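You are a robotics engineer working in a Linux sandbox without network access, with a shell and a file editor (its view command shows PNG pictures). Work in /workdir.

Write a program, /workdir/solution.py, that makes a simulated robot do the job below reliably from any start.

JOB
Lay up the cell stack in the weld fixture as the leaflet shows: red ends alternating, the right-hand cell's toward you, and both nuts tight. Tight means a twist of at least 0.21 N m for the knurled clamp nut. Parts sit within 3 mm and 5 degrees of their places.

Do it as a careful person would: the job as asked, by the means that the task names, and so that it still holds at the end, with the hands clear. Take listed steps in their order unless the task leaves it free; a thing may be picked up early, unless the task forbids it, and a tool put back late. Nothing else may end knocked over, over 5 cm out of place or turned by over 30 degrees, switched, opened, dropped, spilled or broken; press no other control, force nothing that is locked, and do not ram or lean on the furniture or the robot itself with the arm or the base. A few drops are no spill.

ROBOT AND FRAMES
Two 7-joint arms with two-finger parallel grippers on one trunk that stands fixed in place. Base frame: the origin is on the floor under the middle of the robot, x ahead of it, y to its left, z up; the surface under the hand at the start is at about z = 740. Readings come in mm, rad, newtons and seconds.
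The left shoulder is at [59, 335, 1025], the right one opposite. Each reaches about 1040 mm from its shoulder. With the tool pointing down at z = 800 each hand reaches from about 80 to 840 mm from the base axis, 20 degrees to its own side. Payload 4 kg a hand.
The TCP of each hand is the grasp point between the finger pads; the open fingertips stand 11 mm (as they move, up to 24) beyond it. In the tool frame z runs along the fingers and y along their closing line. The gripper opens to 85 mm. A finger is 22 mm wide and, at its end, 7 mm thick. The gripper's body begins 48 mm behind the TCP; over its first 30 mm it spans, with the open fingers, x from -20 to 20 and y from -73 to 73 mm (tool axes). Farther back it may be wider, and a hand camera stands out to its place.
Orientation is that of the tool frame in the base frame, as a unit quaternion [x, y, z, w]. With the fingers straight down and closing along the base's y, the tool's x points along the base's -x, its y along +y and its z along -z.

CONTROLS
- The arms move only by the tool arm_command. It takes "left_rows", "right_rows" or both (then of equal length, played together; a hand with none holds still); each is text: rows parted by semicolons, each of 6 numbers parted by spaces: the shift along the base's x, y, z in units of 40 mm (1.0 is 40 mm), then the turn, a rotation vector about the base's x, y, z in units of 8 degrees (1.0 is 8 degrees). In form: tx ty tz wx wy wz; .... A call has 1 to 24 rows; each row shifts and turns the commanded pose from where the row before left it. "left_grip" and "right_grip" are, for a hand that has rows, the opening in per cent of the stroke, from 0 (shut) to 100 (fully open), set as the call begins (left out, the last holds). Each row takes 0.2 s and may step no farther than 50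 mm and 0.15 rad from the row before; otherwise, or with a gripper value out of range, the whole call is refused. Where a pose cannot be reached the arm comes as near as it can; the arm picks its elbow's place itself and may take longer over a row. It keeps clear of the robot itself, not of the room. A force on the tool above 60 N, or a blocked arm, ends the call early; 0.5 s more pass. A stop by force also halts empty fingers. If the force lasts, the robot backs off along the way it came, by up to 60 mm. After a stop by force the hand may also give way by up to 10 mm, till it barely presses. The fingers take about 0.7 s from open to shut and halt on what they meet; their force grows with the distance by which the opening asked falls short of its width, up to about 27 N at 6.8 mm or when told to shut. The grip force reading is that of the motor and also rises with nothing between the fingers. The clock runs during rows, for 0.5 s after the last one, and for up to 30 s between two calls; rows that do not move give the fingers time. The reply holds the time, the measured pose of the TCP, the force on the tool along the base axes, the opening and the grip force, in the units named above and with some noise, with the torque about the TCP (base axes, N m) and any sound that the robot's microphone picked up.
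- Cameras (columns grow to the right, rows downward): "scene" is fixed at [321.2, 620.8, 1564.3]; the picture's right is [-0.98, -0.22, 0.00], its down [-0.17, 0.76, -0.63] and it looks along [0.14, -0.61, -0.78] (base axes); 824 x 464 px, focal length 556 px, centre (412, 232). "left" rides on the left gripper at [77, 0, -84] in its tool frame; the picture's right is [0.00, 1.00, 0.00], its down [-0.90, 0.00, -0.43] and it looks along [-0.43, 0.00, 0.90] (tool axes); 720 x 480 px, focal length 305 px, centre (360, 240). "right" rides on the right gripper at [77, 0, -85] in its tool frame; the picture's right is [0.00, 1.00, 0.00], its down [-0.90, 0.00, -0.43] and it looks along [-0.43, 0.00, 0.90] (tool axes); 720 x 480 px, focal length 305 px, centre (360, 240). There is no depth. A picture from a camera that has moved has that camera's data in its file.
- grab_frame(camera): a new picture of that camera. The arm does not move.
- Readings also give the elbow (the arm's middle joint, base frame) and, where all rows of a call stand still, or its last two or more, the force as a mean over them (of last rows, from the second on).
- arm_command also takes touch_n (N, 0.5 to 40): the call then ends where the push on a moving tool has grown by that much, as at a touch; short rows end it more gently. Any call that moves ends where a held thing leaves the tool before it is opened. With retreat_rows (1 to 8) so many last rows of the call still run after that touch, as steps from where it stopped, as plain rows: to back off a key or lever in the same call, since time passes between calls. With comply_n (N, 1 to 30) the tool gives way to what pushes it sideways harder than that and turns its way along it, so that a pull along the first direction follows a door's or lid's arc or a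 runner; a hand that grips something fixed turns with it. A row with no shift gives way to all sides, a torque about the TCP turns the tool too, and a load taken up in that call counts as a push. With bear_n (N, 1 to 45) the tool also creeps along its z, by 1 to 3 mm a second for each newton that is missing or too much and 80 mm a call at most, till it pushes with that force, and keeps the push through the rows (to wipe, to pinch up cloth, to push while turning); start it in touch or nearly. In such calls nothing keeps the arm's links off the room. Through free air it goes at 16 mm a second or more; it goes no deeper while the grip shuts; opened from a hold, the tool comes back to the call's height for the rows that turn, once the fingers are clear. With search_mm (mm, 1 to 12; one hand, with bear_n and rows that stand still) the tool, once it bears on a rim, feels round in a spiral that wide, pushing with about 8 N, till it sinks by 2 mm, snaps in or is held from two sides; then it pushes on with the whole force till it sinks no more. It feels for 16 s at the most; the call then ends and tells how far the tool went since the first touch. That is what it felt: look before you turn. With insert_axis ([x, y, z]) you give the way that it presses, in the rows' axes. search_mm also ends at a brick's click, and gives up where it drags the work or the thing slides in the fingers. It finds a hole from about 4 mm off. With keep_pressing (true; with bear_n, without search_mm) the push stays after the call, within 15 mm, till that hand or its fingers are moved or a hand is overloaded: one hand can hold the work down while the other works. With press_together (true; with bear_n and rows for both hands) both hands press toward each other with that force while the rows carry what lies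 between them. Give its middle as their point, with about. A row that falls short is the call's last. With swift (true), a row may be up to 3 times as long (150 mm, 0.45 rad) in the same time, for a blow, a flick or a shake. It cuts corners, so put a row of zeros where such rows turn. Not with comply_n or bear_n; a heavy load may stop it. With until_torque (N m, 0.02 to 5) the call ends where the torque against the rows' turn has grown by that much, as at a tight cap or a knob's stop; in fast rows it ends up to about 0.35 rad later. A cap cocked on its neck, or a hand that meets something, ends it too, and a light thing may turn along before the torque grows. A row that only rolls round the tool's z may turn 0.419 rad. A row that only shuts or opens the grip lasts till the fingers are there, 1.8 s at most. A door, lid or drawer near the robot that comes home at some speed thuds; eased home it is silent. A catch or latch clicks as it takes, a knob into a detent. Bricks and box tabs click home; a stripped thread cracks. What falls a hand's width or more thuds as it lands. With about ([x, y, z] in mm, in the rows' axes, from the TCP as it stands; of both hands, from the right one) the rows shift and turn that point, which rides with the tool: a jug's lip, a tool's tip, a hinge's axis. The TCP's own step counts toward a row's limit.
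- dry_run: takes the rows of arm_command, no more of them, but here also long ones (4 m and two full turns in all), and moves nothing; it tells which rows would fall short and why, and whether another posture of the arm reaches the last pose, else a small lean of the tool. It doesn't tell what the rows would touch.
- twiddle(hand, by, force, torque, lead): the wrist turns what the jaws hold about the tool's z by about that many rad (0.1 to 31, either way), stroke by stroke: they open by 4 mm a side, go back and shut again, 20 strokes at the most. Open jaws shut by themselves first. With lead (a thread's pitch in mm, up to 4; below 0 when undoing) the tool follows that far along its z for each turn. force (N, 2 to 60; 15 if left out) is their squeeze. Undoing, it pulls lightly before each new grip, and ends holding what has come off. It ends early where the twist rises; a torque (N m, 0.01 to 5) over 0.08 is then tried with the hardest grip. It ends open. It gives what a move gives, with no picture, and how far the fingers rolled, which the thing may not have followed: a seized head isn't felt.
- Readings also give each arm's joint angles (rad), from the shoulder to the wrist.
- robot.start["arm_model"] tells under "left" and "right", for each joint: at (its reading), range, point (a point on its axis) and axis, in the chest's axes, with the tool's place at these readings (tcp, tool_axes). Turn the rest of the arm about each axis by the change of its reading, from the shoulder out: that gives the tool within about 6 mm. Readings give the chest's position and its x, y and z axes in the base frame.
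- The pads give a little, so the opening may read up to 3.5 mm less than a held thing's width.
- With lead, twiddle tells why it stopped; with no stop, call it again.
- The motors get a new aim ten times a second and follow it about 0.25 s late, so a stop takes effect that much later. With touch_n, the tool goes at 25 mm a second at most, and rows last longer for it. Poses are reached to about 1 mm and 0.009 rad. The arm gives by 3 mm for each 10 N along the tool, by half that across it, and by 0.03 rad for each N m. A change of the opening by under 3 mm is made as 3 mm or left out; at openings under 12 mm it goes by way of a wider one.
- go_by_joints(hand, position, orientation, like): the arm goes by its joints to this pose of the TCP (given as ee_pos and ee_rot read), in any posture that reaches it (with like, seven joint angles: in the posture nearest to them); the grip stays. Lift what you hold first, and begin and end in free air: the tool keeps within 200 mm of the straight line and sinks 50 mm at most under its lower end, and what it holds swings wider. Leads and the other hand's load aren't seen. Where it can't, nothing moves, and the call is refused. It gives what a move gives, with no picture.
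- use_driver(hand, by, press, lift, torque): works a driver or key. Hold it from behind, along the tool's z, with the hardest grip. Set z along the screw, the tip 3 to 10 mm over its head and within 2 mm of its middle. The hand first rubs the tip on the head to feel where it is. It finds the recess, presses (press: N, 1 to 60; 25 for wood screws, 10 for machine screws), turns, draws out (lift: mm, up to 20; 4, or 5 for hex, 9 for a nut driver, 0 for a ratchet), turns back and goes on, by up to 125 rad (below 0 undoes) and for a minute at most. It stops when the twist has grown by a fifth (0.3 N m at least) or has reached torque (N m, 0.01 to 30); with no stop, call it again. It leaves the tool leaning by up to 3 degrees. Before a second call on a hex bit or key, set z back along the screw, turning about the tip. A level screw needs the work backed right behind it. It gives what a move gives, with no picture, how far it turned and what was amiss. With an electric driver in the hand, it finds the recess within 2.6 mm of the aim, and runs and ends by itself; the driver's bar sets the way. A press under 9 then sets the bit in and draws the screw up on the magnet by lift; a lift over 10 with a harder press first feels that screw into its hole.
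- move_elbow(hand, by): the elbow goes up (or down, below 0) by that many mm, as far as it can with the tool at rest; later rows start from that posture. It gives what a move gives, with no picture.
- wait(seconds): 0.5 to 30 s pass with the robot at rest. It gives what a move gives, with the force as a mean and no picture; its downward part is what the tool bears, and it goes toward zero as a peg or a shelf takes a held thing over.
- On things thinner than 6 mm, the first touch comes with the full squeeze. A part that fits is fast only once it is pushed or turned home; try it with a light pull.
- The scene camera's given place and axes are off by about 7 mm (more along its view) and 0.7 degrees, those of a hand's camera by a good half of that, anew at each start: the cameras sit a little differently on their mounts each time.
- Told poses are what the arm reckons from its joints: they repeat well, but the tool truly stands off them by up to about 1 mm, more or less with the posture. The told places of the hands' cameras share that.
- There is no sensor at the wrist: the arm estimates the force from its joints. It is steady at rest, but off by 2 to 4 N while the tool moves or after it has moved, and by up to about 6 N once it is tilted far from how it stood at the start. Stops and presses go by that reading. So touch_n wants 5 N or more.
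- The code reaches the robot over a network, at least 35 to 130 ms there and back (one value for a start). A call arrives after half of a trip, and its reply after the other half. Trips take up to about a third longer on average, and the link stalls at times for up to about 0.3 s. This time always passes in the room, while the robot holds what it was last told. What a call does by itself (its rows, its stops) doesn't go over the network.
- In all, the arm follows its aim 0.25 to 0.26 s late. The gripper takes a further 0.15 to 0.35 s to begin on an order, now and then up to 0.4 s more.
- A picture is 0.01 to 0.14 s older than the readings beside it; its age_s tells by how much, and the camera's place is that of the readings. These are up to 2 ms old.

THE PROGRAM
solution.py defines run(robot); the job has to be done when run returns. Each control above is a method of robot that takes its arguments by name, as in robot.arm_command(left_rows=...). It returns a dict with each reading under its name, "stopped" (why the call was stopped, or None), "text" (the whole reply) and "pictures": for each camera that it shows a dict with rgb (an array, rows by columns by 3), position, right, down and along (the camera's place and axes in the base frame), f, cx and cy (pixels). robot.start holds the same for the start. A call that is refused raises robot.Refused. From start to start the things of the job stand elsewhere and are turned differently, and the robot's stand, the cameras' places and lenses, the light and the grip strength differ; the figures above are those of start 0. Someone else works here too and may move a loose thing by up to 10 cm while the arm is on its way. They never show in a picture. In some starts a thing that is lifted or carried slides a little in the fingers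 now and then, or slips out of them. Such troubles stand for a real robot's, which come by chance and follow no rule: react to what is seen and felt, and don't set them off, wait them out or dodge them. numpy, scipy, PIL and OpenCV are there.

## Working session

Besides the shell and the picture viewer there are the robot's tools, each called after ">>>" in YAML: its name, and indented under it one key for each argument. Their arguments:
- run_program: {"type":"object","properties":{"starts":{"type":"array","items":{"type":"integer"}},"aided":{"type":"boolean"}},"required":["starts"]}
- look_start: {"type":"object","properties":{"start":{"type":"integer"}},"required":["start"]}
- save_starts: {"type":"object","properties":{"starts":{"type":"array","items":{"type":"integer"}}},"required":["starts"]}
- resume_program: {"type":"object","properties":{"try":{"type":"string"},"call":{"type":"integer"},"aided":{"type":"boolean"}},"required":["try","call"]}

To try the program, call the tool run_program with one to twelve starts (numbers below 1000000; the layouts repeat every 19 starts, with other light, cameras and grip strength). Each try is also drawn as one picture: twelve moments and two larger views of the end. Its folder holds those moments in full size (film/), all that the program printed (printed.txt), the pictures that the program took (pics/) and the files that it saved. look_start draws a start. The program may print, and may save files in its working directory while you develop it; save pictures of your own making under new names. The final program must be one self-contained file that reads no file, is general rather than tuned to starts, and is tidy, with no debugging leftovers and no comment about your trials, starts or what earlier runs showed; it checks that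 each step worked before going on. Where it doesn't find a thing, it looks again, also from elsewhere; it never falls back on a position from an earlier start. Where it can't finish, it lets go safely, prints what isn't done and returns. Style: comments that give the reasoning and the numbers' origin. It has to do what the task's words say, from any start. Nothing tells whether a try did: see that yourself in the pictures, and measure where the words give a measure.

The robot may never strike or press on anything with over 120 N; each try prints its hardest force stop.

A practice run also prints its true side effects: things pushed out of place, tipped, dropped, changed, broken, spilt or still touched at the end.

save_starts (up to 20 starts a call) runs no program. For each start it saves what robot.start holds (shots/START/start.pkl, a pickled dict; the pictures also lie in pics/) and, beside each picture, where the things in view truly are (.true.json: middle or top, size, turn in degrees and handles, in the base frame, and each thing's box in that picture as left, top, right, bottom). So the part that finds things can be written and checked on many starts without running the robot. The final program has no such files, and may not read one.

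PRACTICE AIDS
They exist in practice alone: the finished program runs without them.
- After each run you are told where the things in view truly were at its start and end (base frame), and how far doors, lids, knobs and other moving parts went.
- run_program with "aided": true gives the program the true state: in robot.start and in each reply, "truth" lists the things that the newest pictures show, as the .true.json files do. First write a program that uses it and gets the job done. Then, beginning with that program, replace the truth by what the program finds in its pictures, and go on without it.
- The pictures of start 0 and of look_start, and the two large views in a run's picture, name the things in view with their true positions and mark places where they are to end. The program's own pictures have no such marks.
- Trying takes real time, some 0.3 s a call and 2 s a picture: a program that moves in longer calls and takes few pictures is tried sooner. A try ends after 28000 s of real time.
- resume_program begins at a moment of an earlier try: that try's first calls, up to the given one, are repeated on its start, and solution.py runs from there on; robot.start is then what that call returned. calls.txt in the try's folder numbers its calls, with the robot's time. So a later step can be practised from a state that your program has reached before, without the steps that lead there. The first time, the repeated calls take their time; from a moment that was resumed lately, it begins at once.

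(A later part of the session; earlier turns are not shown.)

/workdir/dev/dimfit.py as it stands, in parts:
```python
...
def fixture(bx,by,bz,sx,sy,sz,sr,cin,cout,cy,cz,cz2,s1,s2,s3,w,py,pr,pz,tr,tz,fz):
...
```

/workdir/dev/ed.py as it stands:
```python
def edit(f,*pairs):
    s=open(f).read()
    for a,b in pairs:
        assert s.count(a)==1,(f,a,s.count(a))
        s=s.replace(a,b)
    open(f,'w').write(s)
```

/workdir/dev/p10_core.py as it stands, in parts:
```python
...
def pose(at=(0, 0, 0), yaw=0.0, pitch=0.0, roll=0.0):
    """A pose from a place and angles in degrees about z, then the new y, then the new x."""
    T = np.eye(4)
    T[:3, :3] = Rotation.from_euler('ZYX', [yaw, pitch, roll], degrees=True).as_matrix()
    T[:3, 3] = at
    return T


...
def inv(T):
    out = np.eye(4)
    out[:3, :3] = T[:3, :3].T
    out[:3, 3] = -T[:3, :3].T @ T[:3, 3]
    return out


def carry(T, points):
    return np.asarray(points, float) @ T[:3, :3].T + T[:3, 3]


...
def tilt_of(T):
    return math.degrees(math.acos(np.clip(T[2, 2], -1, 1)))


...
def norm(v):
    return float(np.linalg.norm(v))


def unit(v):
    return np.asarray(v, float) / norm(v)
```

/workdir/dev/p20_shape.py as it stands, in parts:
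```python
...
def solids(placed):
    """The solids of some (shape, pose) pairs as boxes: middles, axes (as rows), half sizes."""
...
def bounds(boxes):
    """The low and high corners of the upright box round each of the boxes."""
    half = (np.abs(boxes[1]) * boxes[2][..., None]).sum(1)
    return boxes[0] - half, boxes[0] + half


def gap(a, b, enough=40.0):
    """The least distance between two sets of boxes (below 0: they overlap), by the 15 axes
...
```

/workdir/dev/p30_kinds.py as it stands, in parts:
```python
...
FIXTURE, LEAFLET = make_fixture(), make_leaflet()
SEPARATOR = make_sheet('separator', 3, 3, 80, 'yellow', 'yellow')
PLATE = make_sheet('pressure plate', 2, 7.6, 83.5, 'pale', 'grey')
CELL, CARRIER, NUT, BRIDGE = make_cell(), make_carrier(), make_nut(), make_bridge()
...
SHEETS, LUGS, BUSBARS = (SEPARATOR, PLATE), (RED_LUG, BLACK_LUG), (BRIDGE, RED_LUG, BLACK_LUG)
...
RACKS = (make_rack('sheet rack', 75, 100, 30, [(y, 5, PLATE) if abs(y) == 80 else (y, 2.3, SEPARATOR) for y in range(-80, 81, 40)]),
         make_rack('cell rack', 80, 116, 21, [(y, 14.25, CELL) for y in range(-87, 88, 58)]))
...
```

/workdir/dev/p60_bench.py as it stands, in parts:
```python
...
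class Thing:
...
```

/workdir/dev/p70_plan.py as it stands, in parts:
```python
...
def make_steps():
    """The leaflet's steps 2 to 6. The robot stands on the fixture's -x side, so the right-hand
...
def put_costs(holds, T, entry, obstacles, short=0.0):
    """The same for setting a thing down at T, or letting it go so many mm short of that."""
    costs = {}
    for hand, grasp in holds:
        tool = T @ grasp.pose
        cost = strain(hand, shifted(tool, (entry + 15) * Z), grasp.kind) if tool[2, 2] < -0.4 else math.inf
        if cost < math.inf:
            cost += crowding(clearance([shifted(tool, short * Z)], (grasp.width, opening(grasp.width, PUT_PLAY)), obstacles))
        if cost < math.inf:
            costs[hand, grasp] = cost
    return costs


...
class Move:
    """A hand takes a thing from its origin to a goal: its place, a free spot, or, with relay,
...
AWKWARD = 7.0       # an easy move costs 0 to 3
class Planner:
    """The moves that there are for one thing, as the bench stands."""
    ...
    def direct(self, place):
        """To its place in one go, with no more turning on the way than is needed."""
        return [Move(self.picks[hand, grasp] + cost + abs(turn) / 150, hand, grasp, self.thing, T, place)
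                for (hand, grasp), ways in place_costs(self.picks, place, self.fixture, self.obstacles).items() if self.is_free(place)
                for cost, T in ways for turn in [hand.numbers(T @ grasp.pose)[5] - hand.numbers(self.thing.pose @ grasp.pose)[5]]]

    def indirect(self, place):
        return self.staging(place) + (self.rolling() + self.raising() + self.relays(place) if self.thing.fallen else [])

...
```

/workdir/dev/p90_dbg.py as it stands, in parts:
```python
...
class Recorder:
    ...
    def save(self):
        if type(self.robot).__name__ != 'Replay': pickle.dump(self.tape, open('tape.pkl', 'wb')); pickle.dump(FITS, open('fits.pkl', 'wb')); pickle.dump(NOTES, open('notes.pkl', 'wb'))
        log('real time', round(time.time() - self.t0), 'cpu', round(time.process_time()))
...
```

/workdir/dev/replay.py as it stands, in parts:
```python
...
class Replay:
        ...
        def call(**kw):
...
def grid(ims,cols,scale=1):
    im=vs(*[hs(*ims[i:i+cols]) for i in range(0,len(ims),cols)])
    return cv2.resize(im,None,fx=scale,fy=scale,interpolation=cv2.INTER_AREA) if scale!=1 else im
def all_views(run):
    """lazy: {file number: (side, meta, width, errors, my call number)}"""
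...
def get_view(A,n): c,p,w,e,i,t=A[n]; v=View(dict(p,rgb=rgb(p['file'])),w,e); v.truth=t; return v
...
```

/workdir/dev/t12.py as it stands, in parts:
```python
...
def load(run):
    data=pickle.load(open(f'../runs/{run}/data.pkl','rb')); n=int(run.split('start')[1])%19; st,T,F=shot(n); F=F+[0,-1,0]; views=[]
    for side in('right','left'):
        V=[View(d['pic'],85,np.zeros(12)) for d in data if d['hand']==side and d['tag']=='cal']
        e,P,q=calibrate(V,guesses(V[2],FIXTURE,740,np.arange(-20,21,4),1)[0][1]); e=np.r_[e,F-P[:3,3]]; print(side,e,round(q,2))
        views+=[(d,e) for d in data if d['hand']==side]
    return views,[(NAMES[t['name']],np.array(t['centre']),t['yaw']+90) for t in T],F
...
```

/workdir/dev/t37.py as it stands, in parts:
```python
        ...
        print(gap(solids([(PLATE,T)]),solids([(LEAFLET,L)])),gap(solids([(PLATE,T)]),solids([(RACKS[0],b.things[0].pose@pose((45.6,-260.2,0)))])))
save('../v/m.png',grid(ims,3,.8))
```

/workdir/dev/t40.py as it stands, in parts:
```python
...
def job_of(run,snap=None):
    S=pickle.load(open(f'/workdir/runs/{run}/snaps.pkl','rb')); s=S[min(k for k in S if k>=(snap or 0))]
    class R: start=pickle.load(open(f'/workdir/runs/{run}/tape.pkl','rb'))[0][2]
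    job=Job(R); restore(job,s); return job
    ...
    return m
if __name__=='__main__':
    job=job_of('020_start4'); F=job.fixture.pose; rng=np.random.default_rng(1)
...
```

```bash
cd /workdir/runs; grep -v "anchor\|held \|in hand\|  new \|TRUTH gauge\|rack " 022_start14/log.txt | cut -c1-250 | tail -n +6 | head -120
```

```text
[38 97s] middle separator   right cost 0.3 place side [ 0  0 80  0  0  0] w 3 depth 22.0 lean 18 (592.83 -284.53 744.28 | -1.85 -0.12 -0.07) -> (547.91 -63.75 754.00 | 0.00 0.00 -0.12)
[40 100s]   inspect True (-0.06 0.32 0.01 | 0.26 -0.14 -0.15)
[43 104s]   hover [0.73 0.76] 1.0 (0.00 -0.03 0.00 | -0.12 -0.10 0.00) (592.77 -284.24 744.28 | -1.70 -0.37 -0.21)
[46 108s]   gripped 2.9 23.3 [-0.9  1.2  1. ] (0.40 -0.02 -0.43 | 0.39 0.06 0.22)
[47 108s]   TRUTH gripped off [-0.57 -0.67  1.68] tilt 2 mine 2.0
[48 110s] INJECT drop separator 1 7
[51 113s] TROUBLE the separator slipped out of the fingers
[61 142s] middle separator   right cost 0.3 place side [ 0  0 80  0  0  0] w 3 depth 22.0 lean 18 (608.52 -285.29 744.58 | -3.40 -0.17 -0.05) -> (547.91 -63.75 754.00 | 0.00 0.00 -0.12)
[63 148s]   inspect True (0.52 0.07 -0.01 | -0.03 -0.02 -0.11)
[66 152s]   hover [0.71 0.73] 1.0 (-0.09 -0.02 -0.06 | -0.14 0.02 -0.02) (608.94 -285.24 744.51 | -3.57 -0.17 -0.18)
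[69 156s]   gripped 3.2 23.1 [-2.6 -0.4  0.9] (0.47 0.37 0.40 | 0.25 -0.02 0.11)
[70 156s]   TRUTH gripped off [-1.05 -0.76  1.48] tilt 4 mine 3.8
[72 160s] INJECT drop separator 3 10
[74 162s]    !! arm_command None ['heard: thud']
[75 163s] TROUBLE the separator slipped out of the fingers
[84 192s]   sighting separator [ 590.91 -131.65  740.  ] 0.54 (617.70 -167.24 756.72 | -68.28 -6.06 -179.43) TRUTH (array([-0.63,  0.39,  1.57]), 69, -105.0)
[93 223s]   sighting separator [ 619.63 -204.39  740.  ] 0.52 (617.79 -167.16 756.58 | 68.20 6.38 0.67) TRUTH (array([-0.88,  0.27,  1.65]), 69, -105.0)
[94 223s] middle separator   right cost 0.9 place side [  0   0  80   0   0 180] w 3 depth 22.0 lean 18 (592.47 -326.18 743.98 | 0.66 -0.09 -0.23) -> (547.91 -63.75 754.00 | 0.00 0.00 -0.12)
[97 242s]   inspect True (-0.24 1.15 0.05 | 1.19 0.06 0.15)
[100 246s]   hover [0.68 0.74] 1.0 (-0.14 0.00 0.12 | -0.06 0.06 -0.03) (592.10 -325.03 744.16 | 1.78 0.03 -0.10)
[103 251s]   gripped 2.9 22.7 [0.2 0.7 1. ] (0.36 -0.30 -0.97 | -0.14 0.20 0.20)
[104 251s]   TRUTH gripped off [ 0.12 -0.41  2.23] tilt 2 mine 1.6
[106 254s] INJECT drop separator 10 12
[108 258s]    !! arm_command None ['heard: thud, thud']
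[109 259s] TROUBLE the separator slipped out of the fingers
[117 281s]   sighting separator [512.39 -64.05 740.  ] 0.53 (564.63 -106.04 753.76 | -55.90 -0.09 64.59) TRUTH (array([-0.69, -0.14,  0.81]), 56, -25.0)
[118 281s] left plate   right cost 3.0 place side [ 0  0 84  0  0  0] w 8 depth 11.5 lean 18 (592.29 -249.45 744.51 | 0.05 -0.04 0.27) -> (548.04 -0.35 754.00 | 0.00 0.00 -0.12)
[120 298s]   inspect True (1.04 5.70 0.07 | 2.96 0.17 -0.65)
[121 298s] left plate   right cost 3.4 place side [ 0  0 84  0  0  0] w 8 depth 11.5 lean 24 (593.30 -243.74 744.58 | 3.01 0.13 -0.37) -> (548.04 -0.35 754.00 | 0.00 0.00 -0.12)
[123 308s]   inspect True (-0.19 0.15 -0.08 | -0.17 -0.01 0.01)
[126 311s]   hover [0.46 0.57] 1.0 (-0.23 0.17 0.16 | 0.67 0.07 -0.01) (592.88 -243.42 744.69 | 3.51 0.19 -0.36)
[129 316s]   gripped 8.1 27.4 [-0.8  0.4  0.2] (-0.27 -0.17 -0.35 | 0.13 -0.33 -0.10)
[130 316s]   TRUTH gripped off [-1.01 -0.88  1.57] tilt 4 mine 3.4
[132 319s] INJECT drop pressure plate 9 11
[134 323s]    !! arm_command None ['heard: thud']
[135 324s] TROUBLE the pressure plate slipped out of the fingers
[144 352s]   sighting pressure plate [583.29  -0.   740.  ] 0.1 (570.92 25.89 779.13 | -29.88 19.34 -178.18) TRUTH (array([ 12.4 ,   4.28, -20.29]), 24, -76.0)
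[177 451s]   sighting pressure plate [638.  28. 740.] 0.3 (568.25 27.16 753.46 | -23.57 -0.16 -165.68) TRUTH (array([-0.49, -2.01,  1.27]), 24, -76.0)
[186 486s]   sighting pressure plate [572.49  11.01 740.  ] 0.28 (568.33 27.29 753.53 | -23.77 -0.01 -165.65) TRUTH (array([-0.5 , -1.99,  1.26]), 24, -76.0)
[195 522s]   sighting pressure plate [ 714. -108.  740.] 0.1 (735.20 -49.23 794.90 | -32.18 -4.64 -81.30) TRUTH [([572.0, 9.0, 793.0], 24, -76.0), ([592.0, -405.0, 788.0], 0, -90.0)]
[204 557s]   sighting pressure plate [450. -40. 740.] 0.11 (644.52 15.90 826.52 | -52.28 42.41 153.86) TRUTH [([572.0, 9.0, 793.0], 24, -76.0), ([592.0, -405.0, 788.0], 0, -90.0)]
[235 643s]   sighting pressure plate [638.  28. 740.] 0.32 (568.18 27.10 753.41 | 23.69 0.06 14.35) TRUTH (array([-0.37, -1.86,  1.36]), 24, -76.0)
[237 663s] left plate RESCUE  right cost 2.3 place side [-32   0  84   0   0 180] w 8 depth 18.0 lean 0 (568.18 27.10 753.41 | 23.69 0.06 14.35) -> (548.04 -0.35 754.00 | 0.00 0.00 -0.12)
[240 670s]   hover [0.63 0.69 0.51 0.68 0.44] 1.0 (-0.03 -0.00 0.04 | 0.00 0.02 -0.00) (568.15 27.08 753.44 | 23.69 0.09 14.35)
[242 674s]   way False (0.22 0.02 0.55 | -0.11 0.33 0.30) [-0.1  0.2  2.3]
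[243 675s]   gripped 8.1 27.4 [-0.1  0.   2. ] (0.30 0.17 0.59 | -0.11 0.33 0.30)
[244 675s]   TRUTH gripped off [ 0.42 -0.58  2.45] tilt 23 mine 23.6
[245 677s] TROUBLE the pressure plate slipped out of the fingers
[254 701s]   sighting pressure plate [573.92   6.45 740.  ] 0.3 (566.02 26.00 753.49 | 24.11 -0.22 14.43) TRUTH (array([-1.13, -0.45,  1.4 ]), 24, -75.0)
[263 735s]   sighting pressure plate [570.13   9.45 740.  ] 0.1 (548.01 24.29 752.16 | 25.72 0.60 17.90) TRUTH (array([15.04,  1.83,  3.23]), 24, -75.0)
[296 832s]   sighting pressure plate [634.  28. 740.] 0.29 (565.71 26.77 753.74 | -24.17 0.05 -165.49) TRUTH (array([-0.95, -1.22,  1.17]), 24, -75.0)
[305 868s]   sighting pressure plate [569.95  10.22 740.  ] 0 (0.00 0.00 0.00 | 0.00 0.00 0.00) TRUTH [([569.0, 9.0, 793.0], 24, -75.0), ([592.0, -405.0, 788.0], 0, -90.0)]
[314 900s]   sighting pressure plate [450. -68. 740.] 0.1 (618.12 26.50 793.85 | 24.39 -33.71 6.32) TRUTH [([569.0, 9.0, 793.0], 24, -75.0), ([592.0, -405.0, 788.0], 0, -90.0)]
[323 934s]   sighting pressure plate [ 714. -112.  740.] 0.12 (733.71 -139.38 826.38 | 30.31 72.72 124.81) TRUTH [([569.0, 9.0, 793.0], 24, -75.0), ([592.0, -405.0, 788.0], 0, -90.0)]
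[354 1022s]   sighting pressure plate [634.  28. 740.] 0.27 (565.44 27.04 753.51 | -24.39 0.02 -165.33) TRUTH (array([-0.79, -1.36,  1.47]), 24, -75.0)
[363 1057s]   sighting pressure plate [569.79  10.36 740.  ] 0 (0.00 0.00 0.00 | 0.00 0.00 0.00) TRUTH [([569.0, 9.0, 793.0], 24, -75.0), ([592.0, -405.0, 788.0], 0, -90.0)]
[372 1091s]   sighting pressure plate [522. 300. 740.] 0.09 (557.35 54.28 852.67 | 8.59 -2.83 -145.95) TRUTH [([569.0, 9.0, 793.0], 24, -75.0), ([592.0, -405.0, 788.0], 0, -90.0)]
[382 1122s]   sighting pressure plate [ 394. -344.  740.] 0.11 (526.22 -154.88 861.53 | 22.24 28.15 -24.55) TRUTH [([569.0, 9.0, 793.0], 24, -75.0), ([592.0, -405.0, 788.0], 0, -90.0)]
[383 1122s] left plate   right cost 4.4 place side [  0   0  84   0   0 180] w 8 depth 11.5 lean 12 (592.40 -405.11 744.03 | -0.09 0.25 -0.11) -> (548.04 -0.35 754.00 | 0.00 0.00 -0.12)
[386 1140s]   inspect True (-0.71 -0.04 -0.00 | -0.24 -0.05 -0.06)
[389 1144s]   hover [0.48 0.6 ] 1.0 (-0.00 0.04 0.14 | 0.15 -0.01 0.00) (591.69 -405.10 744.17 | -0.17 0.19 -0.17)
[392 1149s]   gripped 8.1 28.3 [-1.2  0.2  2.5] (0.29 -0.14 -0.02 | 0.07 0.01 0.27)
[393 1149s]   TRUTH gripped off [-0.16  0.29  1.93] tilt 0 mine 0.2
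[394 1150s] INJECT drop pressure plate 5 7
[396 1153s]    !! arm_command None ['heard: thud']
[397 1154s] TROUBLE the pressure plate slipped out of the fingers
[405 1175s]   FORGET separator (592.66 -365.32 744.17 | -2.03 -0.26 -0.24) 0.4505620113166884 0.27223455763335397
[405 1175s]   sighting pressure plate [ 591.6 -405.   740. ] 0.53 (592.51 -416.90 775.03 | 44.76 0.09 179.90) TRUTH (array([0.49, 0.51, 1.33]), 45, -90.0)
[406 1175s] left plate RESCUE  right cost 1.9 place side [-32   0  84   0   0 180] w 8 depth 18.0 lean 0 (592.51 -416.90 775.03 | 44.76 0.09 179.90) -> (548.04 -0.35 754.00 | 0.00 0.00 179.88)
[409 1192s]   hover [0.78 0.69 0.69 0.7  0.41] 1.0 (0.03 -0.01 -0.04 | 0.00 -0.01 0.01) (592.48 -416.92 774.99 | 44.76 0.07 179.89)
[411 1195s]   way False (-0.26 -0.77 -0.01 | 0.01 0.17 0.04) [-2.   0.5  0.7]
[412 1196s]   gripped 4.8 25.3 [-2.5  2.5  0.5] (-0.25 0.71 -0.92 | -0.35 0.12 -0.06)
[414 1199s] TROUBLE the pressure plate slipped out of the fingers
[424 1226s]   sighting separator [ 592.49 -363.9   740.  ] 0.49 (586.16 -408.37 744.68 | -14.66 -0.20 -0.08) TRUTH (array([-0.04,  0.24,  1.63]), 15, -90.0)
[433 1259s]   sighting pressure plate [ 592.9  -387.91  740.  ] 0.49 (589.72 -491.83 741.38 | -62.28 0.01 -0.19) TRUTH (array([ 0.15, -0.12,  1.2 ]), 63, -90.0)
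[433 1259s] TROUBLE no separator can be reached
[442 1302s]   sighting separator [ 586.04 -398.24  740.  ] 0.52 (586.14 -408.62 744.79 | -14.69 -0.16 -0.05) TRUTH (array([-0.04,  0.48,  1.52]), 15, -90.0)
[443 1302s] middle separator RESCUE  right cost 0.3 place side [ 0  0 80  0  0  0] w 3 depth 22.0 lean 18 (586.14 -408.62 744.79 | -14.69 -0.16 -0.05) -> (547.91 -63.75 754.00 | 0.00 0.00 -0.12)
[446 1320s]   hover [0.71 0.71 0.72 0.73 0.07] 1.0 (0.11 -0.01 0.12 | -0.01 -0.08 -0.01) (586.25 -408.60 744.91 | -14.70 -0.23 -0.04)
[448 1323s]   way False (-0.05 0.14 0.71 | -0.02 0.14 0.15) [-2.4  0.5  0.6]
[449 1324s]   gripped 3.2 23.3 [-1.9  0.4  0.4] (0.08 0.48 0.79 | -0.44 -0.13 -0.21)
[450 1324s]   TRUTH gripped off [-0.11 -0.36  1.26] tilt 14 mine 14.4
[452 1327s]   TRUTH lifted off [ 0.03 -1.27  0.76] tilt 15 mine 14.8
[465 1340s]   fed True short 0 (0.03 0.97 43.76 | 0.12 0.16 -0.14) [-0.4 -0.1 -0.7]
[465 1340s]   CAUGHT
[478 1353s]   fed True short 0 (-0.20 1.05 42.86 | 0.23 0.15 -0.05) [-1.8 -0.1  0.5]
[478 1353s]   CAUGHT
[493 1366s]   fed True short 0 (1.08 -0.64 39.89 | -0.13 -0.25 0.02) [-1.6 -0.7  0.1]
[493 1366s]   CAUGHT
[508 1380s]   fed True short 0 (0.88 0.64 38.60 | 0.19 -0.03 0.09) [-1.2  1.4 -0.7]
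[508 1380s]   CAUGHT
[519 1391s]   fed True short 0 (-0.01 0.57 38.21 | 0.19 0.32 0.18) [-1.8 -0.5  1. ]
[519 1391s]   CAUGHT
[530 1402s]   fed True short 0 (-0.18 0.41 37.30 | 0.09 0.02 -0.04) [-2.4 -1.  -1.3]
[530 1402s]   CAUGHT
[532 1404s] TROUBLE the middle separator did not go in
[538 1414s]   set down (0.56 0.29 9.19 | -0.25 -0.10 0.01) [-1.4 -1.  -1.2]
[541 1417s] middle separator   right cost 0.9 place side [  0   0  80   0   0 180] w 3 depth 22.0 lean 18 (592.60 -364.58 745.00 | 0.00 0.00 -0.13) -> (547.91 -63.75 754.00 | 0.00 0.00 -0.12)
[545 1433s]   inspect True (3.63 -0.31 -0.00 | 2.63 -0.09 -0.13)
[548 1438s]   hover [0.7  0.76] 1.0 (0.15 0.27 -0.05 | 0.21 -0.13 0.12) (596.38 -364.63 744.96 | 2.84 -0.22 -0.14)
[551 1442s]   gripped 2.9 23.3 [-1.2 -0.1  1.6] (-0.12 -0.30 0.38 | 0.16 0.17 0.05)
[552 1442s]   TRUTH gripped off [ 0.25 -0.4   0.93] tilt 3 mine 3.0
[564 1456s]   fed True short 0 (0.23 0.15 43.83 | -0.01 0.16 0.08) [-0.9 -0.4  1.8]
[564 1456s]   CAUGHT
[575 1467s]   fed True short 0 (0.41 -0.16 43.05 | -0.16 0.09 0.44) [-0.7 -0.1  2. ]
[575 1467s]   CAUGHT
[586 1478s]   fed True short 0 (-0.05 -0.00 41.81 | -0.25 0.07 -0.04) [-1.3  0.7  1. ]
[586 1478s]   CAUGHT
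[601 1490s]   fed True short 0 (-0.16 0.18 40.94 | -0.01 0.03 0.04) [-0.5 -0.8  2.2]
[601 1490s]   CAUGHT
[612 1501s]   fed True short 0 (0.62 0.31 44.13 | -0.04 0.15 -0.29) [-0.9  0.2  1.1]
[612 1501s]   CAUGHT
[627 1513s]   fed True short 0 (-0.70 -0.31 42.97 | -0.05 0.43 -0.28) [-0.4 -0.3  0.9]
[627 1513s]   CAUGHT
[629 1515s] TROUBLE the middle separator did not go in
[635 1526s]   set down (1.87 -0.18 1.49 | 0.08 -0.60 0.19) [-0.9 -0.2  2.8]
[638 1529s] middle separator   right cost 0.9 place side [  0   0  80   0   0 180] w 3 depth 22.0 lean 18 (596.38 -364.63 744.96 | 2.84 -0.22 -0.14) -> (547.91 -63.75 754.00 | 0.00 0.00 -0.12)
[641 1540s]   inspect True (2.25 0.01 -0.06 | 0.09 0.03 -0.03)
[644 1545s]   hover [0.7  0.77] 1.0 (-0.04 0.07 -0.06 | 0.04 0.08 0.04) (598.59 -364.55 744.86 | 2.98 -0.12 -0.12)
[647 1550s]   gripped 2.9 23.4 [-1.8  2.2  2.4] (-0.16 0.28 0.38 | 0.02 0.16 -0.00)
```

```bash
cd /workdir/dev; cat > cv.py <<'EOF'
# python3 cv.py run cols scale call... : pictures taken at (or just before) these calls of my log
from replay import *
import sys
run=sys.argv[1]; A,S=all_views(run); ims=[]
for c in map(int,sys.argv[4:]):
    n=max(k for k in A if A[k][4]<=c); v=get_view(A,n); im=np.ascontiguousarray(np.clip(v.image,0,255).astype(np.uint8)[::-1,::-1]); cv2.putText(im,'%d %s'%(A[n][4],A[n][0]),(5,20),0,.7,(255,255,0),2); ims.append(im)
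save('../v/m.png',grid(ims,int(sys.argv[2]),float(sys.argv[3])))
EOF
python3 cv.py 022_start14 3 0.8 89 93 113 117 140 144
```

```text
(no output)
```

View /workdir/v/m.png

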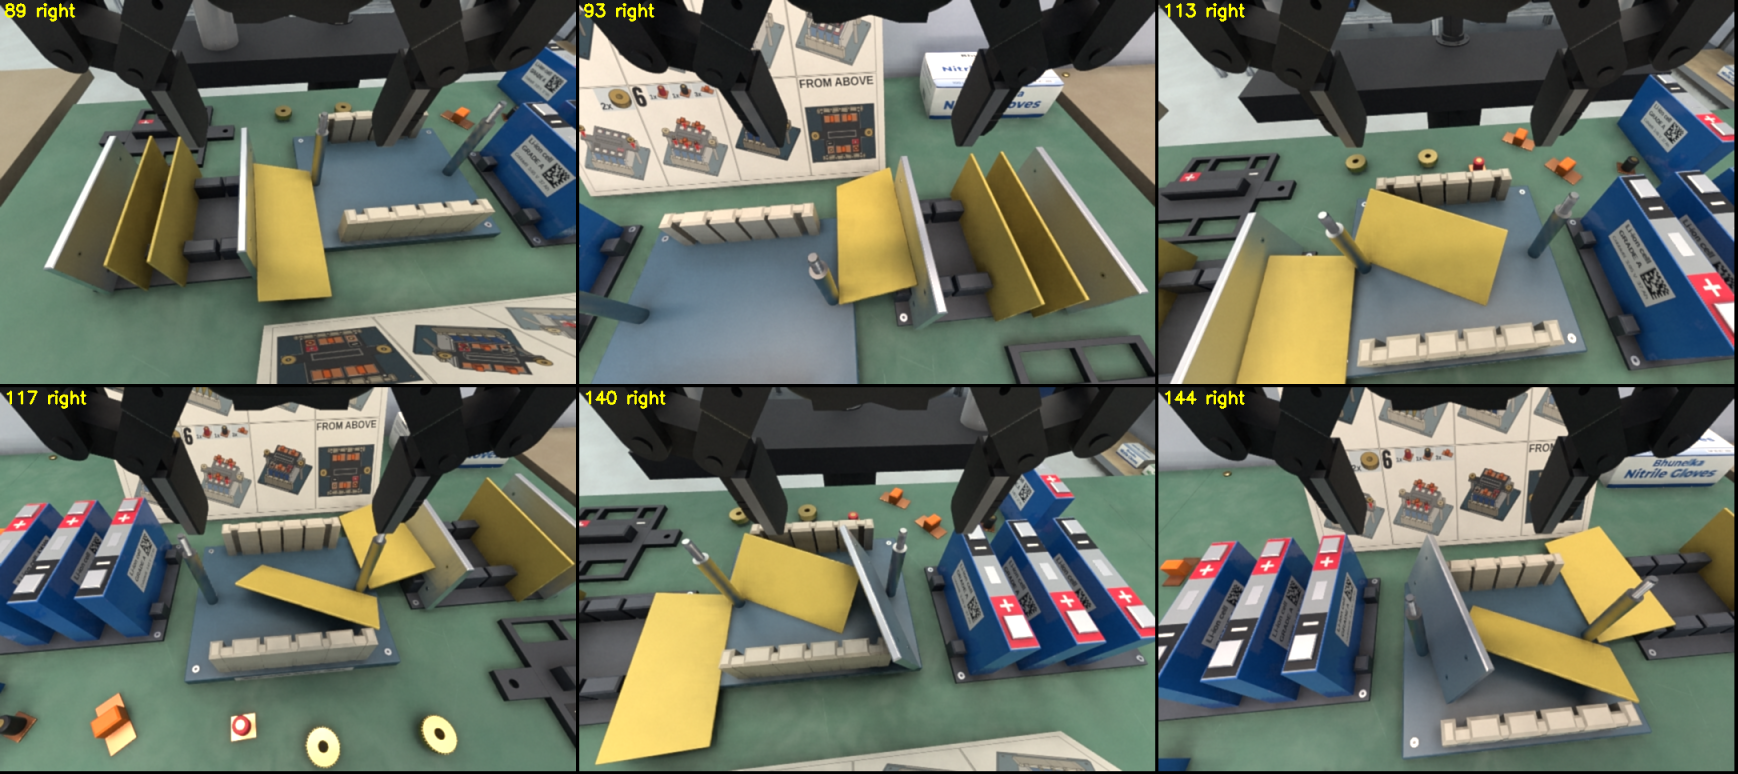

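```bash
cd /workdir/dev; which gcc cc g++ clang tcc rustc 2>/dev/null; python3 -c "import numba" 2>&1 | tail -1; grep -A22 "INJECT" ../runs/022_start0/log.txt | grep -v "anchor\|held \|in hand" | cut -c1-220 | head -30
```

```text
ModuleNotFoundError: No module named 'numba'
[49 112s] INJECT drop separator 0 11
[50 113s]    !! arm_command None ['heard: thud']
[51 115s] TROUBLE the separator slipped out of the fingers
[59 137s]   sighting separator [ 618.4  -273.68  740.  ] 0.37 (630.59 -373.42 774.22 | 75.31 -0.19 -179.90) TRUTH (array([ 0.45, -1.27,  0.63]), 75, -90.0)
[60 137s] middle separator   right cost 1.2 place side [  0   0  80   0   0 180] w 3 depth 22.0 lean 12 (642.11 -377.56 745.65 | 0.11 -0.45 0.42) -> (596.48 -114.94 754.00 | 0.00 0.00 0.19)
[63 157s]   inspect True (0.03 2.87 0.10 | 3.08 0.09 -0.14)
[66 161s]   hover [0.69 0.69] 1.0 (-0.15 0.23 -0.14 | 0.19 0.00 -0.00) (641.97 -374.45 745.64 | 3.38 -0.36 0.28)
[69 166s]   gripped 3.0 21.9 [0.  0.8 0.2] (0.04 -0.27 0.21 | 0.24 -0.06 0.16)
[70 166s]   TRUTH gripped off [-0.28  0.45  0.22] tilt 4 mine 3.6
[70 166s] INJECT drop separator 3 6
[73 170s] INJECT did not fall
[77 175s]   TRUTH gauge off [ -1.73   1.85 -18.84] tilt 2 mine 0.2
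[82 180s]   fed True short 0 (0.41 0.18 50.24 | 0.18 -0.19 0.21) [-0.1 -0.3 -2.7]
[82 180s]   CAUGHT
[88 186s]   TRUTH gauge off [  9.26   3.34 -17.01] tilt 17 mine 0.3
[95 191s]   fed True short 0 (-0.04 0.29 41.97 | 0.17 0.29 0.12) [1.1 0.3 1.1]
[95 191s]   CAUGHT
[101 197s]   TRUTH gauge off [ 12.87   5.76 -16.62] tilt 23 mine 0.2
```

```bash
cd /workdir/dev; cat > fall.py <<'EOF'
# rough rigid-body drops of one box among my measured shapes -> plausible fallen poses (fixture frame, z from the mat)
from lib import *
import sys
def scene(n):
    """what stands when the n-th thing (0..8) is carried: list of (kind, pose), and from/to"""
    P=[p for s in make_steps() for p in s]; sr=pose((45.6,-260.2,0)); cr=pose((35.4,270,0))
    src=[(SEPARATOR,sr@pose((0,y,5))) for y in (40,0,-40)]+[(PLATE,sr@pose((0,y,5))) for y in (80,-80)]+[(CELL,cr@pose((0,y,5))) for y in (-87,-29,29,87)]
    return [(FIXTURE,np.eye(4)),(RACKS[0],sr),(RACKS[1],cr)]+[(p.kind,p.pose) for p in P[:n]]+src[n+1:],src[n],P[n]
def drops(n,N,seed=0):
    rng=np.random.default_rng(seed); st,(kind,A),place=scene(n); c,ax,h=solids(st); lo,hi=bounds((c,ax,h)); c=(lo+hi)/2; h=(hi-lo)/2
    H=(kind.boxes[0][1]-kind.boxes[0][0])/2
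    def edge_pts(c,h,step,top=False):
        out=[]
        for i in range(3):
            j,k=(i+1)%3,(i+2)%3
            for sj in(-1,1):
                for sk in(-1,1):
                    t=np.linspace(-h[i],h[i],2+int(2*h[i]/step)); p=np.zeros((len(t),3)); p[:,i]=t; p[:,j]=sj*h[j]; p[:,k]=sk*h[k]; out.append(p[p[:,2]>-h[2]+.01] if top else p)
        return np.unique(np.concatenate(out),axis=0)+c
    Pm=edge_pts(0,H,7).astype(np.float32); S=np.concatenate([edge_pts(a,b,9,True) for a,b in zip(c,h)]); S=S[S[:,2]>4]
    S=S[~(np.abs(S[:,None]-c)<h-.1).all(2).any(1)].astype(np.float32)
    # start: anywhere along lift, carry and the descent
    x=np.zeros((N,3)); v=np.zeros((N,3)); R=np.zeros((N,3,3))
    for i in range(N):
        u=rng.uniform(); turn=rng.choice([0,0,0,180,-180]) if kind is not CELL else rng.choice([0,180])
        a,b=A[:3,3],place.pose[:3,3]
        if u<.25: p=np.r_[a[:2],rng.uniform(20,150)]; yaw=0; v[i,2]=100
        elif u<.85: s=rng.uniform(); p=np.r_[a[:2]+(b-a)[:2]*s,150]; yaw=turn*s; v[i,:2]=unit((b-a)[:2])*(160 if not turn else 70)
        else: p=np.r_[b[:2],rng.uniform(75 if kind is not CELL else 105,150)]; yaw=0
        x[i]=p+H[2]*Z+rng.normal(0,(4,1.5,0)); R[i]=pose(yaw=yaw+rng.normal(0,1),pitch=rng.normal(0,4),roll=rng.normal(0,1.5))[:3,:3]
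    w=rng.normal(0,.5,(N,3)); Iinv=3/np.array([H[1]**2+H[2]**2,H[0]**2+H[2]**2,H[0]**2+H[1]**2]); dt=1e-3; mu=rng.uniform(.35,.8,N)
    c32,h32=c.astype(np.float32),h.astype(np.float32); act=np.arange(N); calm=np.zeros(N)
    for step in range(2500):
        act=np.flatnonzero(calm<120)
        if not len(act): break
        v[act,2]=np.maximum(v[act,2]-9810*dt,-1200)
        Ra,xa=R[act].astype(np.float32),x[act].astype(np.float32); pts=Pm@Ra.transpose(0,2,1)+xa[:,None]; B,Pp,Nn,D=[],[],[],[]
        i,j=np.nonzero(pts[...,2]<0); B.append(i); Pp.append(pts[i,j]); Nn.append(np.tile(Z,(len(i),1))); D.append(-pts[i,j,2])
        l,u=pts.min(1),pts.max(1); bi,bk=np.nonzero(((l[:,None]<hi)&(u[:,None]>lo)).all(2))
        if len(bi):
            d=pts[bi]-c32[bk,None]; pen=h32[bk,None]-np.abs(d); m,j=np.nonzero((pen>0).all(2)); pen=pen[m,j]; d=d[m,j]; pen[d[:,2]<0,2]=99; k=pen.argmin(1); r=np.arange(len(m))
            B.append(bi[m]); Pp.append(pts[bi[m],j]); Nn.append(np.eye(3)[k]*np.sign(d[r,k])[:,None]); D.append(pen[r,k])
        d=(S[None]-xa[:,None])@Ra; pen=H.astype(np.float32)-np.abs(d); i,j=np.nonzero((pen>0).all(2)); pen=pen[i,j]; d=d[i,j]; k=pen.argmin(1); r=np.arange(len(i))
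        B.append(i); Pp.append(S[j]); Nn.append(-Ra[i,:,k]*np.sign(d[r,k])[:,None]); D.append(pen[r,k])
        B,Pp,Nn,D=map(np.concatenate,(B,Pp,Nn,D)); B=act[B]
        if len(B):
            r=Pp-x[B]; Iw=(R*Iinv)@R.transpose(0,2,1); cnt=np.bincount(B,minlength=N)[B]; rn=np.cross(r,Nn); kn=(1+np.einsum('ci,cij,cj->c',rn,Iw[B],rn))*cnt; kt=(1+(r**2).sum(1)*Iinv.max()*.6)*cnt
            ln=np.zeros(len(B)); lt=np.zeros((len(B),3)); bias=np.minimum(np.maximum(D-.1,0)*.15/dt,60)
            for it in range(10):
                vp=v[B]+np.cross(w[B],r); vn=(vp*Nn).sum(1); new=np.maximum(ln+1.6*(bias-vn)/kn,0); nt=lt-1.6*(vp-vn[:,None]*Nn)/kt[:,None]
                nt*=np.minimum(1,mu[B]*new/(np.linalg.norm(nt,axis=1)+1e-9))[:,None]; J=(new-ln)[:,None]*Nn+nt-lt; ln,lt=new,nt; M=np.cross(r,J)
                v+=np.stack([np.bincount(B,J[:,q],N) for q in range(3)],1); w+=np.einsum('nij,nj->ni',Iw,np.stack([np.bincount(B,M[:,q],N) for q in range(3)],1))
        x[act]+=v[act]*dt; R[act]=Rotation.from_rotvec(w[act]*dt).as_matrix()@R[act]
        calm=np.where((np.linalg.norm(v,axis=1)<12)&(np.linalg.norm(w,axis=1)<.12),calm+1,0)
    out=np.tile(np.eye(4),(N,1,1)); out[:,:3,:3]=R; out[:,:3,3]=x
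    return out@pose((0,0,-H[2]))
if __name__=='__main__':
    for n in map(int,sys.argv[1:]):
        t=time.time(); T=drops(n,40,n); pickle.dump(T,open(f'/workdir/v/falls{n}.pkl','wb')); print(n,round(time.time()-t),'s',sorted(round(tilt_of(P)) for P in T))
EOF
(python3 fall.py 0 2 4 6 8 > /tmp/f0.txt 2>&1 &) ; python3 fall.py 1 3 5 7; sleep 20; cat /tmp/f0.txt
```

```text
1 6 s [0, 14, 14, 14, 14, 17, 18, 20, 27, 29, 31, 33, 33, 33, 33, 33, 36, 39, 39, 40, 43, 44, 46, 52, 52, 53, 54, 63, 63, 63, 65, 67, 70, 73, 76, 90, 90, 90, 90, 90]
3 7 s [0, 0, 0, 0, 12, 14, 15, 17, 20, 20, 21, 22, 26, 26, 28, 28, 31, 32, 32, 33, 36, 37, 41, 53, 54, 68, 70, 70, 71, 73, 86, 90, 90, 90, 90, 94, 109, 111, 112, 154]
5 8 s [0, 0, 0, 0, 0, 5, 14, 14, 15, 15, 16, 17, 23, 24, 27, 29, 30, 31, 33, 62, 75, 75, 81, 81, 87, 87, 87, 87, 88, 88, 90, 90, 90, 90, 93, 93, 102, 102, 103, 103]
7 8 s [0, 0, 0, 0, 0, 0, 0, 0, 9, 14, 14, 16, 23, 23, 23, 23, 24, 25, 29, 31, 31, 75, 78, 78, 78, 82, 90, 90, 90, 90, 90, 90, 90, 90, 90, 90, 90, 102, 104, 111]
0 8 s [0, 0, 3, 6, 8, 10, 11, 14, 14, 15, 15, 17, 30, 30, 30, 37, 38, 39, 43, 44, 47, 52, 52, 53, 65, 78, 78, 89, 90, 90, 90, 90, 90, 90, 90, 90, 90, 90, 104, 161]
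2 5 s [0, 3, 4, 6, 8, 12, 14, 15, 16, 17, 19, 20, 20, 25, 26, 29, 31, 32, 32, 32, 33, 33, 34, 35, 36, 45, 49, 51, 53, 54, 57, 57, 58, 66, 75, 90, 90, 90, 90, 113]
4 5 s [0, 0, 0, 0, 1, 14, 14, 16, 22, 25, 25, 26, 28, 28, 29, 29, 33, 38, 40, 46, 46, 53, 54, 62, 72, 90, 90, 90, 90, 90, 90, 90, 90, 90, 90, 90, 111, 112, 112, 114]
6 6 s [0, 0, 0, 2, 10, 13, 14, 15, 16, 20, 21, 22, 26, 27, 47, 47, 49, 61, 62, 69, 70, 70, 70, 81, 86, 87, 90, 90, 90, 90, 90, 90, 90, 90, 90, 90, 92, 101, 102, 110]
8 6 s [0, 0, 0, 0, 0, 1, 15, 15, 16, 17, 18, 19, 19, 47, 47, 47, 47, 71, 76, 76, 79, 83, 84, 86, 90, 90, 90, 90, 90, 90, 90, 90, 90, 90, 90, 95, 97, 102, 107, 116]
```

```bash
cd /workdir/dev; cat > t43.py <<'EOF'
# planner coverage on simulated falls
from t40 import *
from fall import scene
import warnings; warnings.simplefilter('ignore')
RUNS=['022_start%d'%s for s in (0,9,14,15,16,17)]
def setup(n,i):
    job=job_of(RUNS[i%6]); F=job.fixture.pose; st,(kind,A),place=scene(n); T=pickle.load(open(f'/workdir/v/falls{n}.pkl','rb'))[i]
    b=job.bench; b.things=[t for t in b.things if t.kind not in (*SHEETS,CELL)]
    for j,(k,P) in enumerate(st[3:]):
        b.things.append(Thing(k,F@P,j>=n))
        if j<n: job.places[j].move=True
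    if kind in SHEETS and T[2,2]<0: T=T@pose((0,0,kind.height),roll=180)
    thing=Thing(kind,F@T)
    b.things=[t for t in b.things if t.kind in (*SHEETS,CELL,FIXTURE,*RACKS,LEAFLET) or gap(solids([(t.kind,t.pose)]),solids([(kind,thing.pose)]))>0]+[thing]
    return job,thing
def draw(job,thing,txt,extra=(),s=1.1):
    F=inv(job.fixture.pose); c=carry(F,thing.middle); c[2]=30; im=np.full((250,330,3),255,np.uint8); V=pose(yaw=20,pitch=-55)[:3,:3]
    V=np.array([[-.25,-.97,0],[-.75,.2,-.63],[.61,-.16,-.78]]); faces=[]
    col={SEPARATOR:(230,200,60),PLATE:(170,170,180),CELL:(40,90,200),FIXTURE:(120,150,170)}
    for k,P,cc in [(t.kind,t.pose,(255,60,60) if t is thing else col.get(t.kind,(90,90,90))) for t in job.bench.things if t.kind is not LEAFLET]+list(extra):
        for m,ax,h in zip(*solids([(k,F@P)])):
            for i in range(3):
                for sg in(-1,1):
                    nn=ax[i]*sg
                    if nn@V[2]>=0: continue
                    j,l=(i+1)%3,(i+2)%3; nj,nl=int(h[j]/8)+1,int(h[l]/8)+1
                    for a in range(nj):
                        for b in range(nl):
                            q=np.array([m+nn*h[i]+ax[j]*h[j]*(2*(a+u)/nj-1)+ax[l]*h[l]*(2*(b+w)/nl-1) for u,w in((0,0),(1,0),(1,1),(0,1))]); q=(q-c)@V.T
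                            if np.abs(q[0,:2]).max()<190: faces.append((q[:,2].mean(),q[:,:2]*s+(165,135),tuple(int(x*(.6+.4*abs(nn@unit((.3,.5,.8))))) for x in cc)))
    for _,q,cc in sorted(faces,key=lambda f:-f[0]): cv2.fillConvexPoly(im,np.round(q).astype(np.int32),cc)
    cv2.putText(im,txt,(3,14),0,.45,(0,0,0),1); return im
def first_move(job,thing):
    p=Planner(job.hands,job.bench,thing); ms=[]
    for place in [q for q in job.places if q.kind is thing.kind and not q.move]:
        ms=p.direct(place)
        if not [m for m in ms if m.cost<AWKWARD]: ms+=p.indirect(place)
        if ms: break
    return p,min(ms,key=lambda m:m.cost,default=None)
if __name__=='__main__':
    res={}
    for n in map(int,sys.argv[1:]):
        for i in range(40):
            job,thing=setup(n,i); p,m=first_move(job,thing)
            res[n,i]='none' if m is None and not p.picks else 'picks only' if m is None else 'relay' if m.relay else 'direct' if m.place else m.grasp.use
        import collections; print(n,dict(collections.Counter(v for k,v in res.items() if k[0]==n)),flush=True)
        pickle.dump({k:v for k,v in res.items() if k[0]==n},open(f'/workdir/v/cover{n}.pkl','wb'))
EOF
(python3 t43.py 0 2 4 6 > /tmp/f0.txt 2>&1 &) ; time python3 t43.py 1 3 5 8; sleep 10; cat /tmp/f0.txt
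```

```text
1 {'relay': 16, 'none': 10, 'direct': 14}
3 {'relay': 11, 'direct': 24, 'none': 4, 'picks only': 1}
0 {'direct': 16, 'relay': 23, 'none': 1}
2 {'relay': 11, 'direct': 27, 'none': 2}Traceback (most recent call last):
  File "/workdir/dev/t43.py", line 44, in <module>
    job,thing=setup(n,i); p,m=first_move(job,thing)
                              ~~~~~~~~~~^^^^^^^^^^^
  File "/workdir/dev/t43.py", line 37, in first_move
    if not [m for m in ms if m.cost<AWKWARD]: ms+=p.indirect(place)
                                                  ~~~~~~~~~~^^^^^^^
  File "/workdir/dev/p70_plan.py", line 245, in indirect
    return self.staging(place) + (self.rolling() + self.raising() + self.relays(place) if self.thing.fallen else [])
                                                   ~~~~~~~~~~~~^^
  File "/workdir/dev/p70_plan.py", line 290, in raising
    moves += [Move(cost + 3, hand, grasp, self.thing, arc[-1])] * (cost < math.inf)
             ~~~~~~~~~~~~~~~~~~~~~~~~~~~~~~~~~~~~~~~~~~~~~~~~~~~^~~~~~~~~~~~~~~~~~~
TypeError: can't multiply sequence by non-int of type 'numpy.bool'

real	2m34.424s
user	2m28.996s
sys	0m0.188s
```

```bash
cd /workdir/dev; python3 - <<'EOF'
from ed import edit
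edit('p70_plan.py',("                moves += [Move(cost + 3, hand, grasp, self.thing, arc[-1])] * (cost < math.inf)\n","                if cost < math.inf:\n                    moves.append(Move(cost + 3, hand, grasp, self.thing, arc[-1]))\n"))
EOF
(python3 t43.py 6 7 > /tmp/f1.txt 2>&1 &) ; time python3 t43.py 5 8; sleep 10; cat /tmp/f0.txt /tmp/f1.txt | grep "{"
cat > t44.py <<'EOF'
from t43 import *
ims=[]
for n in map(int,sys.argv[1:]):
    for (n,i),v in pickle.load(open(f'/workdir/v/cover{n}.pkl','rb')).items():
        if v in('none','picks only'): job,thing=setup(n,i); ims.append(draw(job,thing,'%d/%d %s t%.0f'%(n,i,v,tilt_of(thing.pose))))
save('../v/m.png',grid(ims[:30],6,.95))
EOF
python3 t44.py 0 1 2 3 4
```

```text
5 {'picks only': 9, 'raise': 6, 'direct': 15, 'lift': 2, 'relay': 1, 'none': 7}
8 {'picks only': 10, 'direct': 16, 'raise': 10, 'place': 1, 'none': 1, 'relay': 2}
0 {'direct': 16, 'relay': 23, 'none': 1}
2 {'relay': 11, 'direct': 27, 'none': 2}
4 {'relay': 19, 'direct': 20, 'none': 1}
6 {'picks only': 14, 'direct': 19, 'relay': 3, 'none': 3, 'place': 1}
7 {'picks only': 11, 'none': 2, 'raise': 8, 'direct': 14, 'lift': 3, 'place': 2}
real	1m34.612s
user	1m0.078s
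sys	0m0.347s
```

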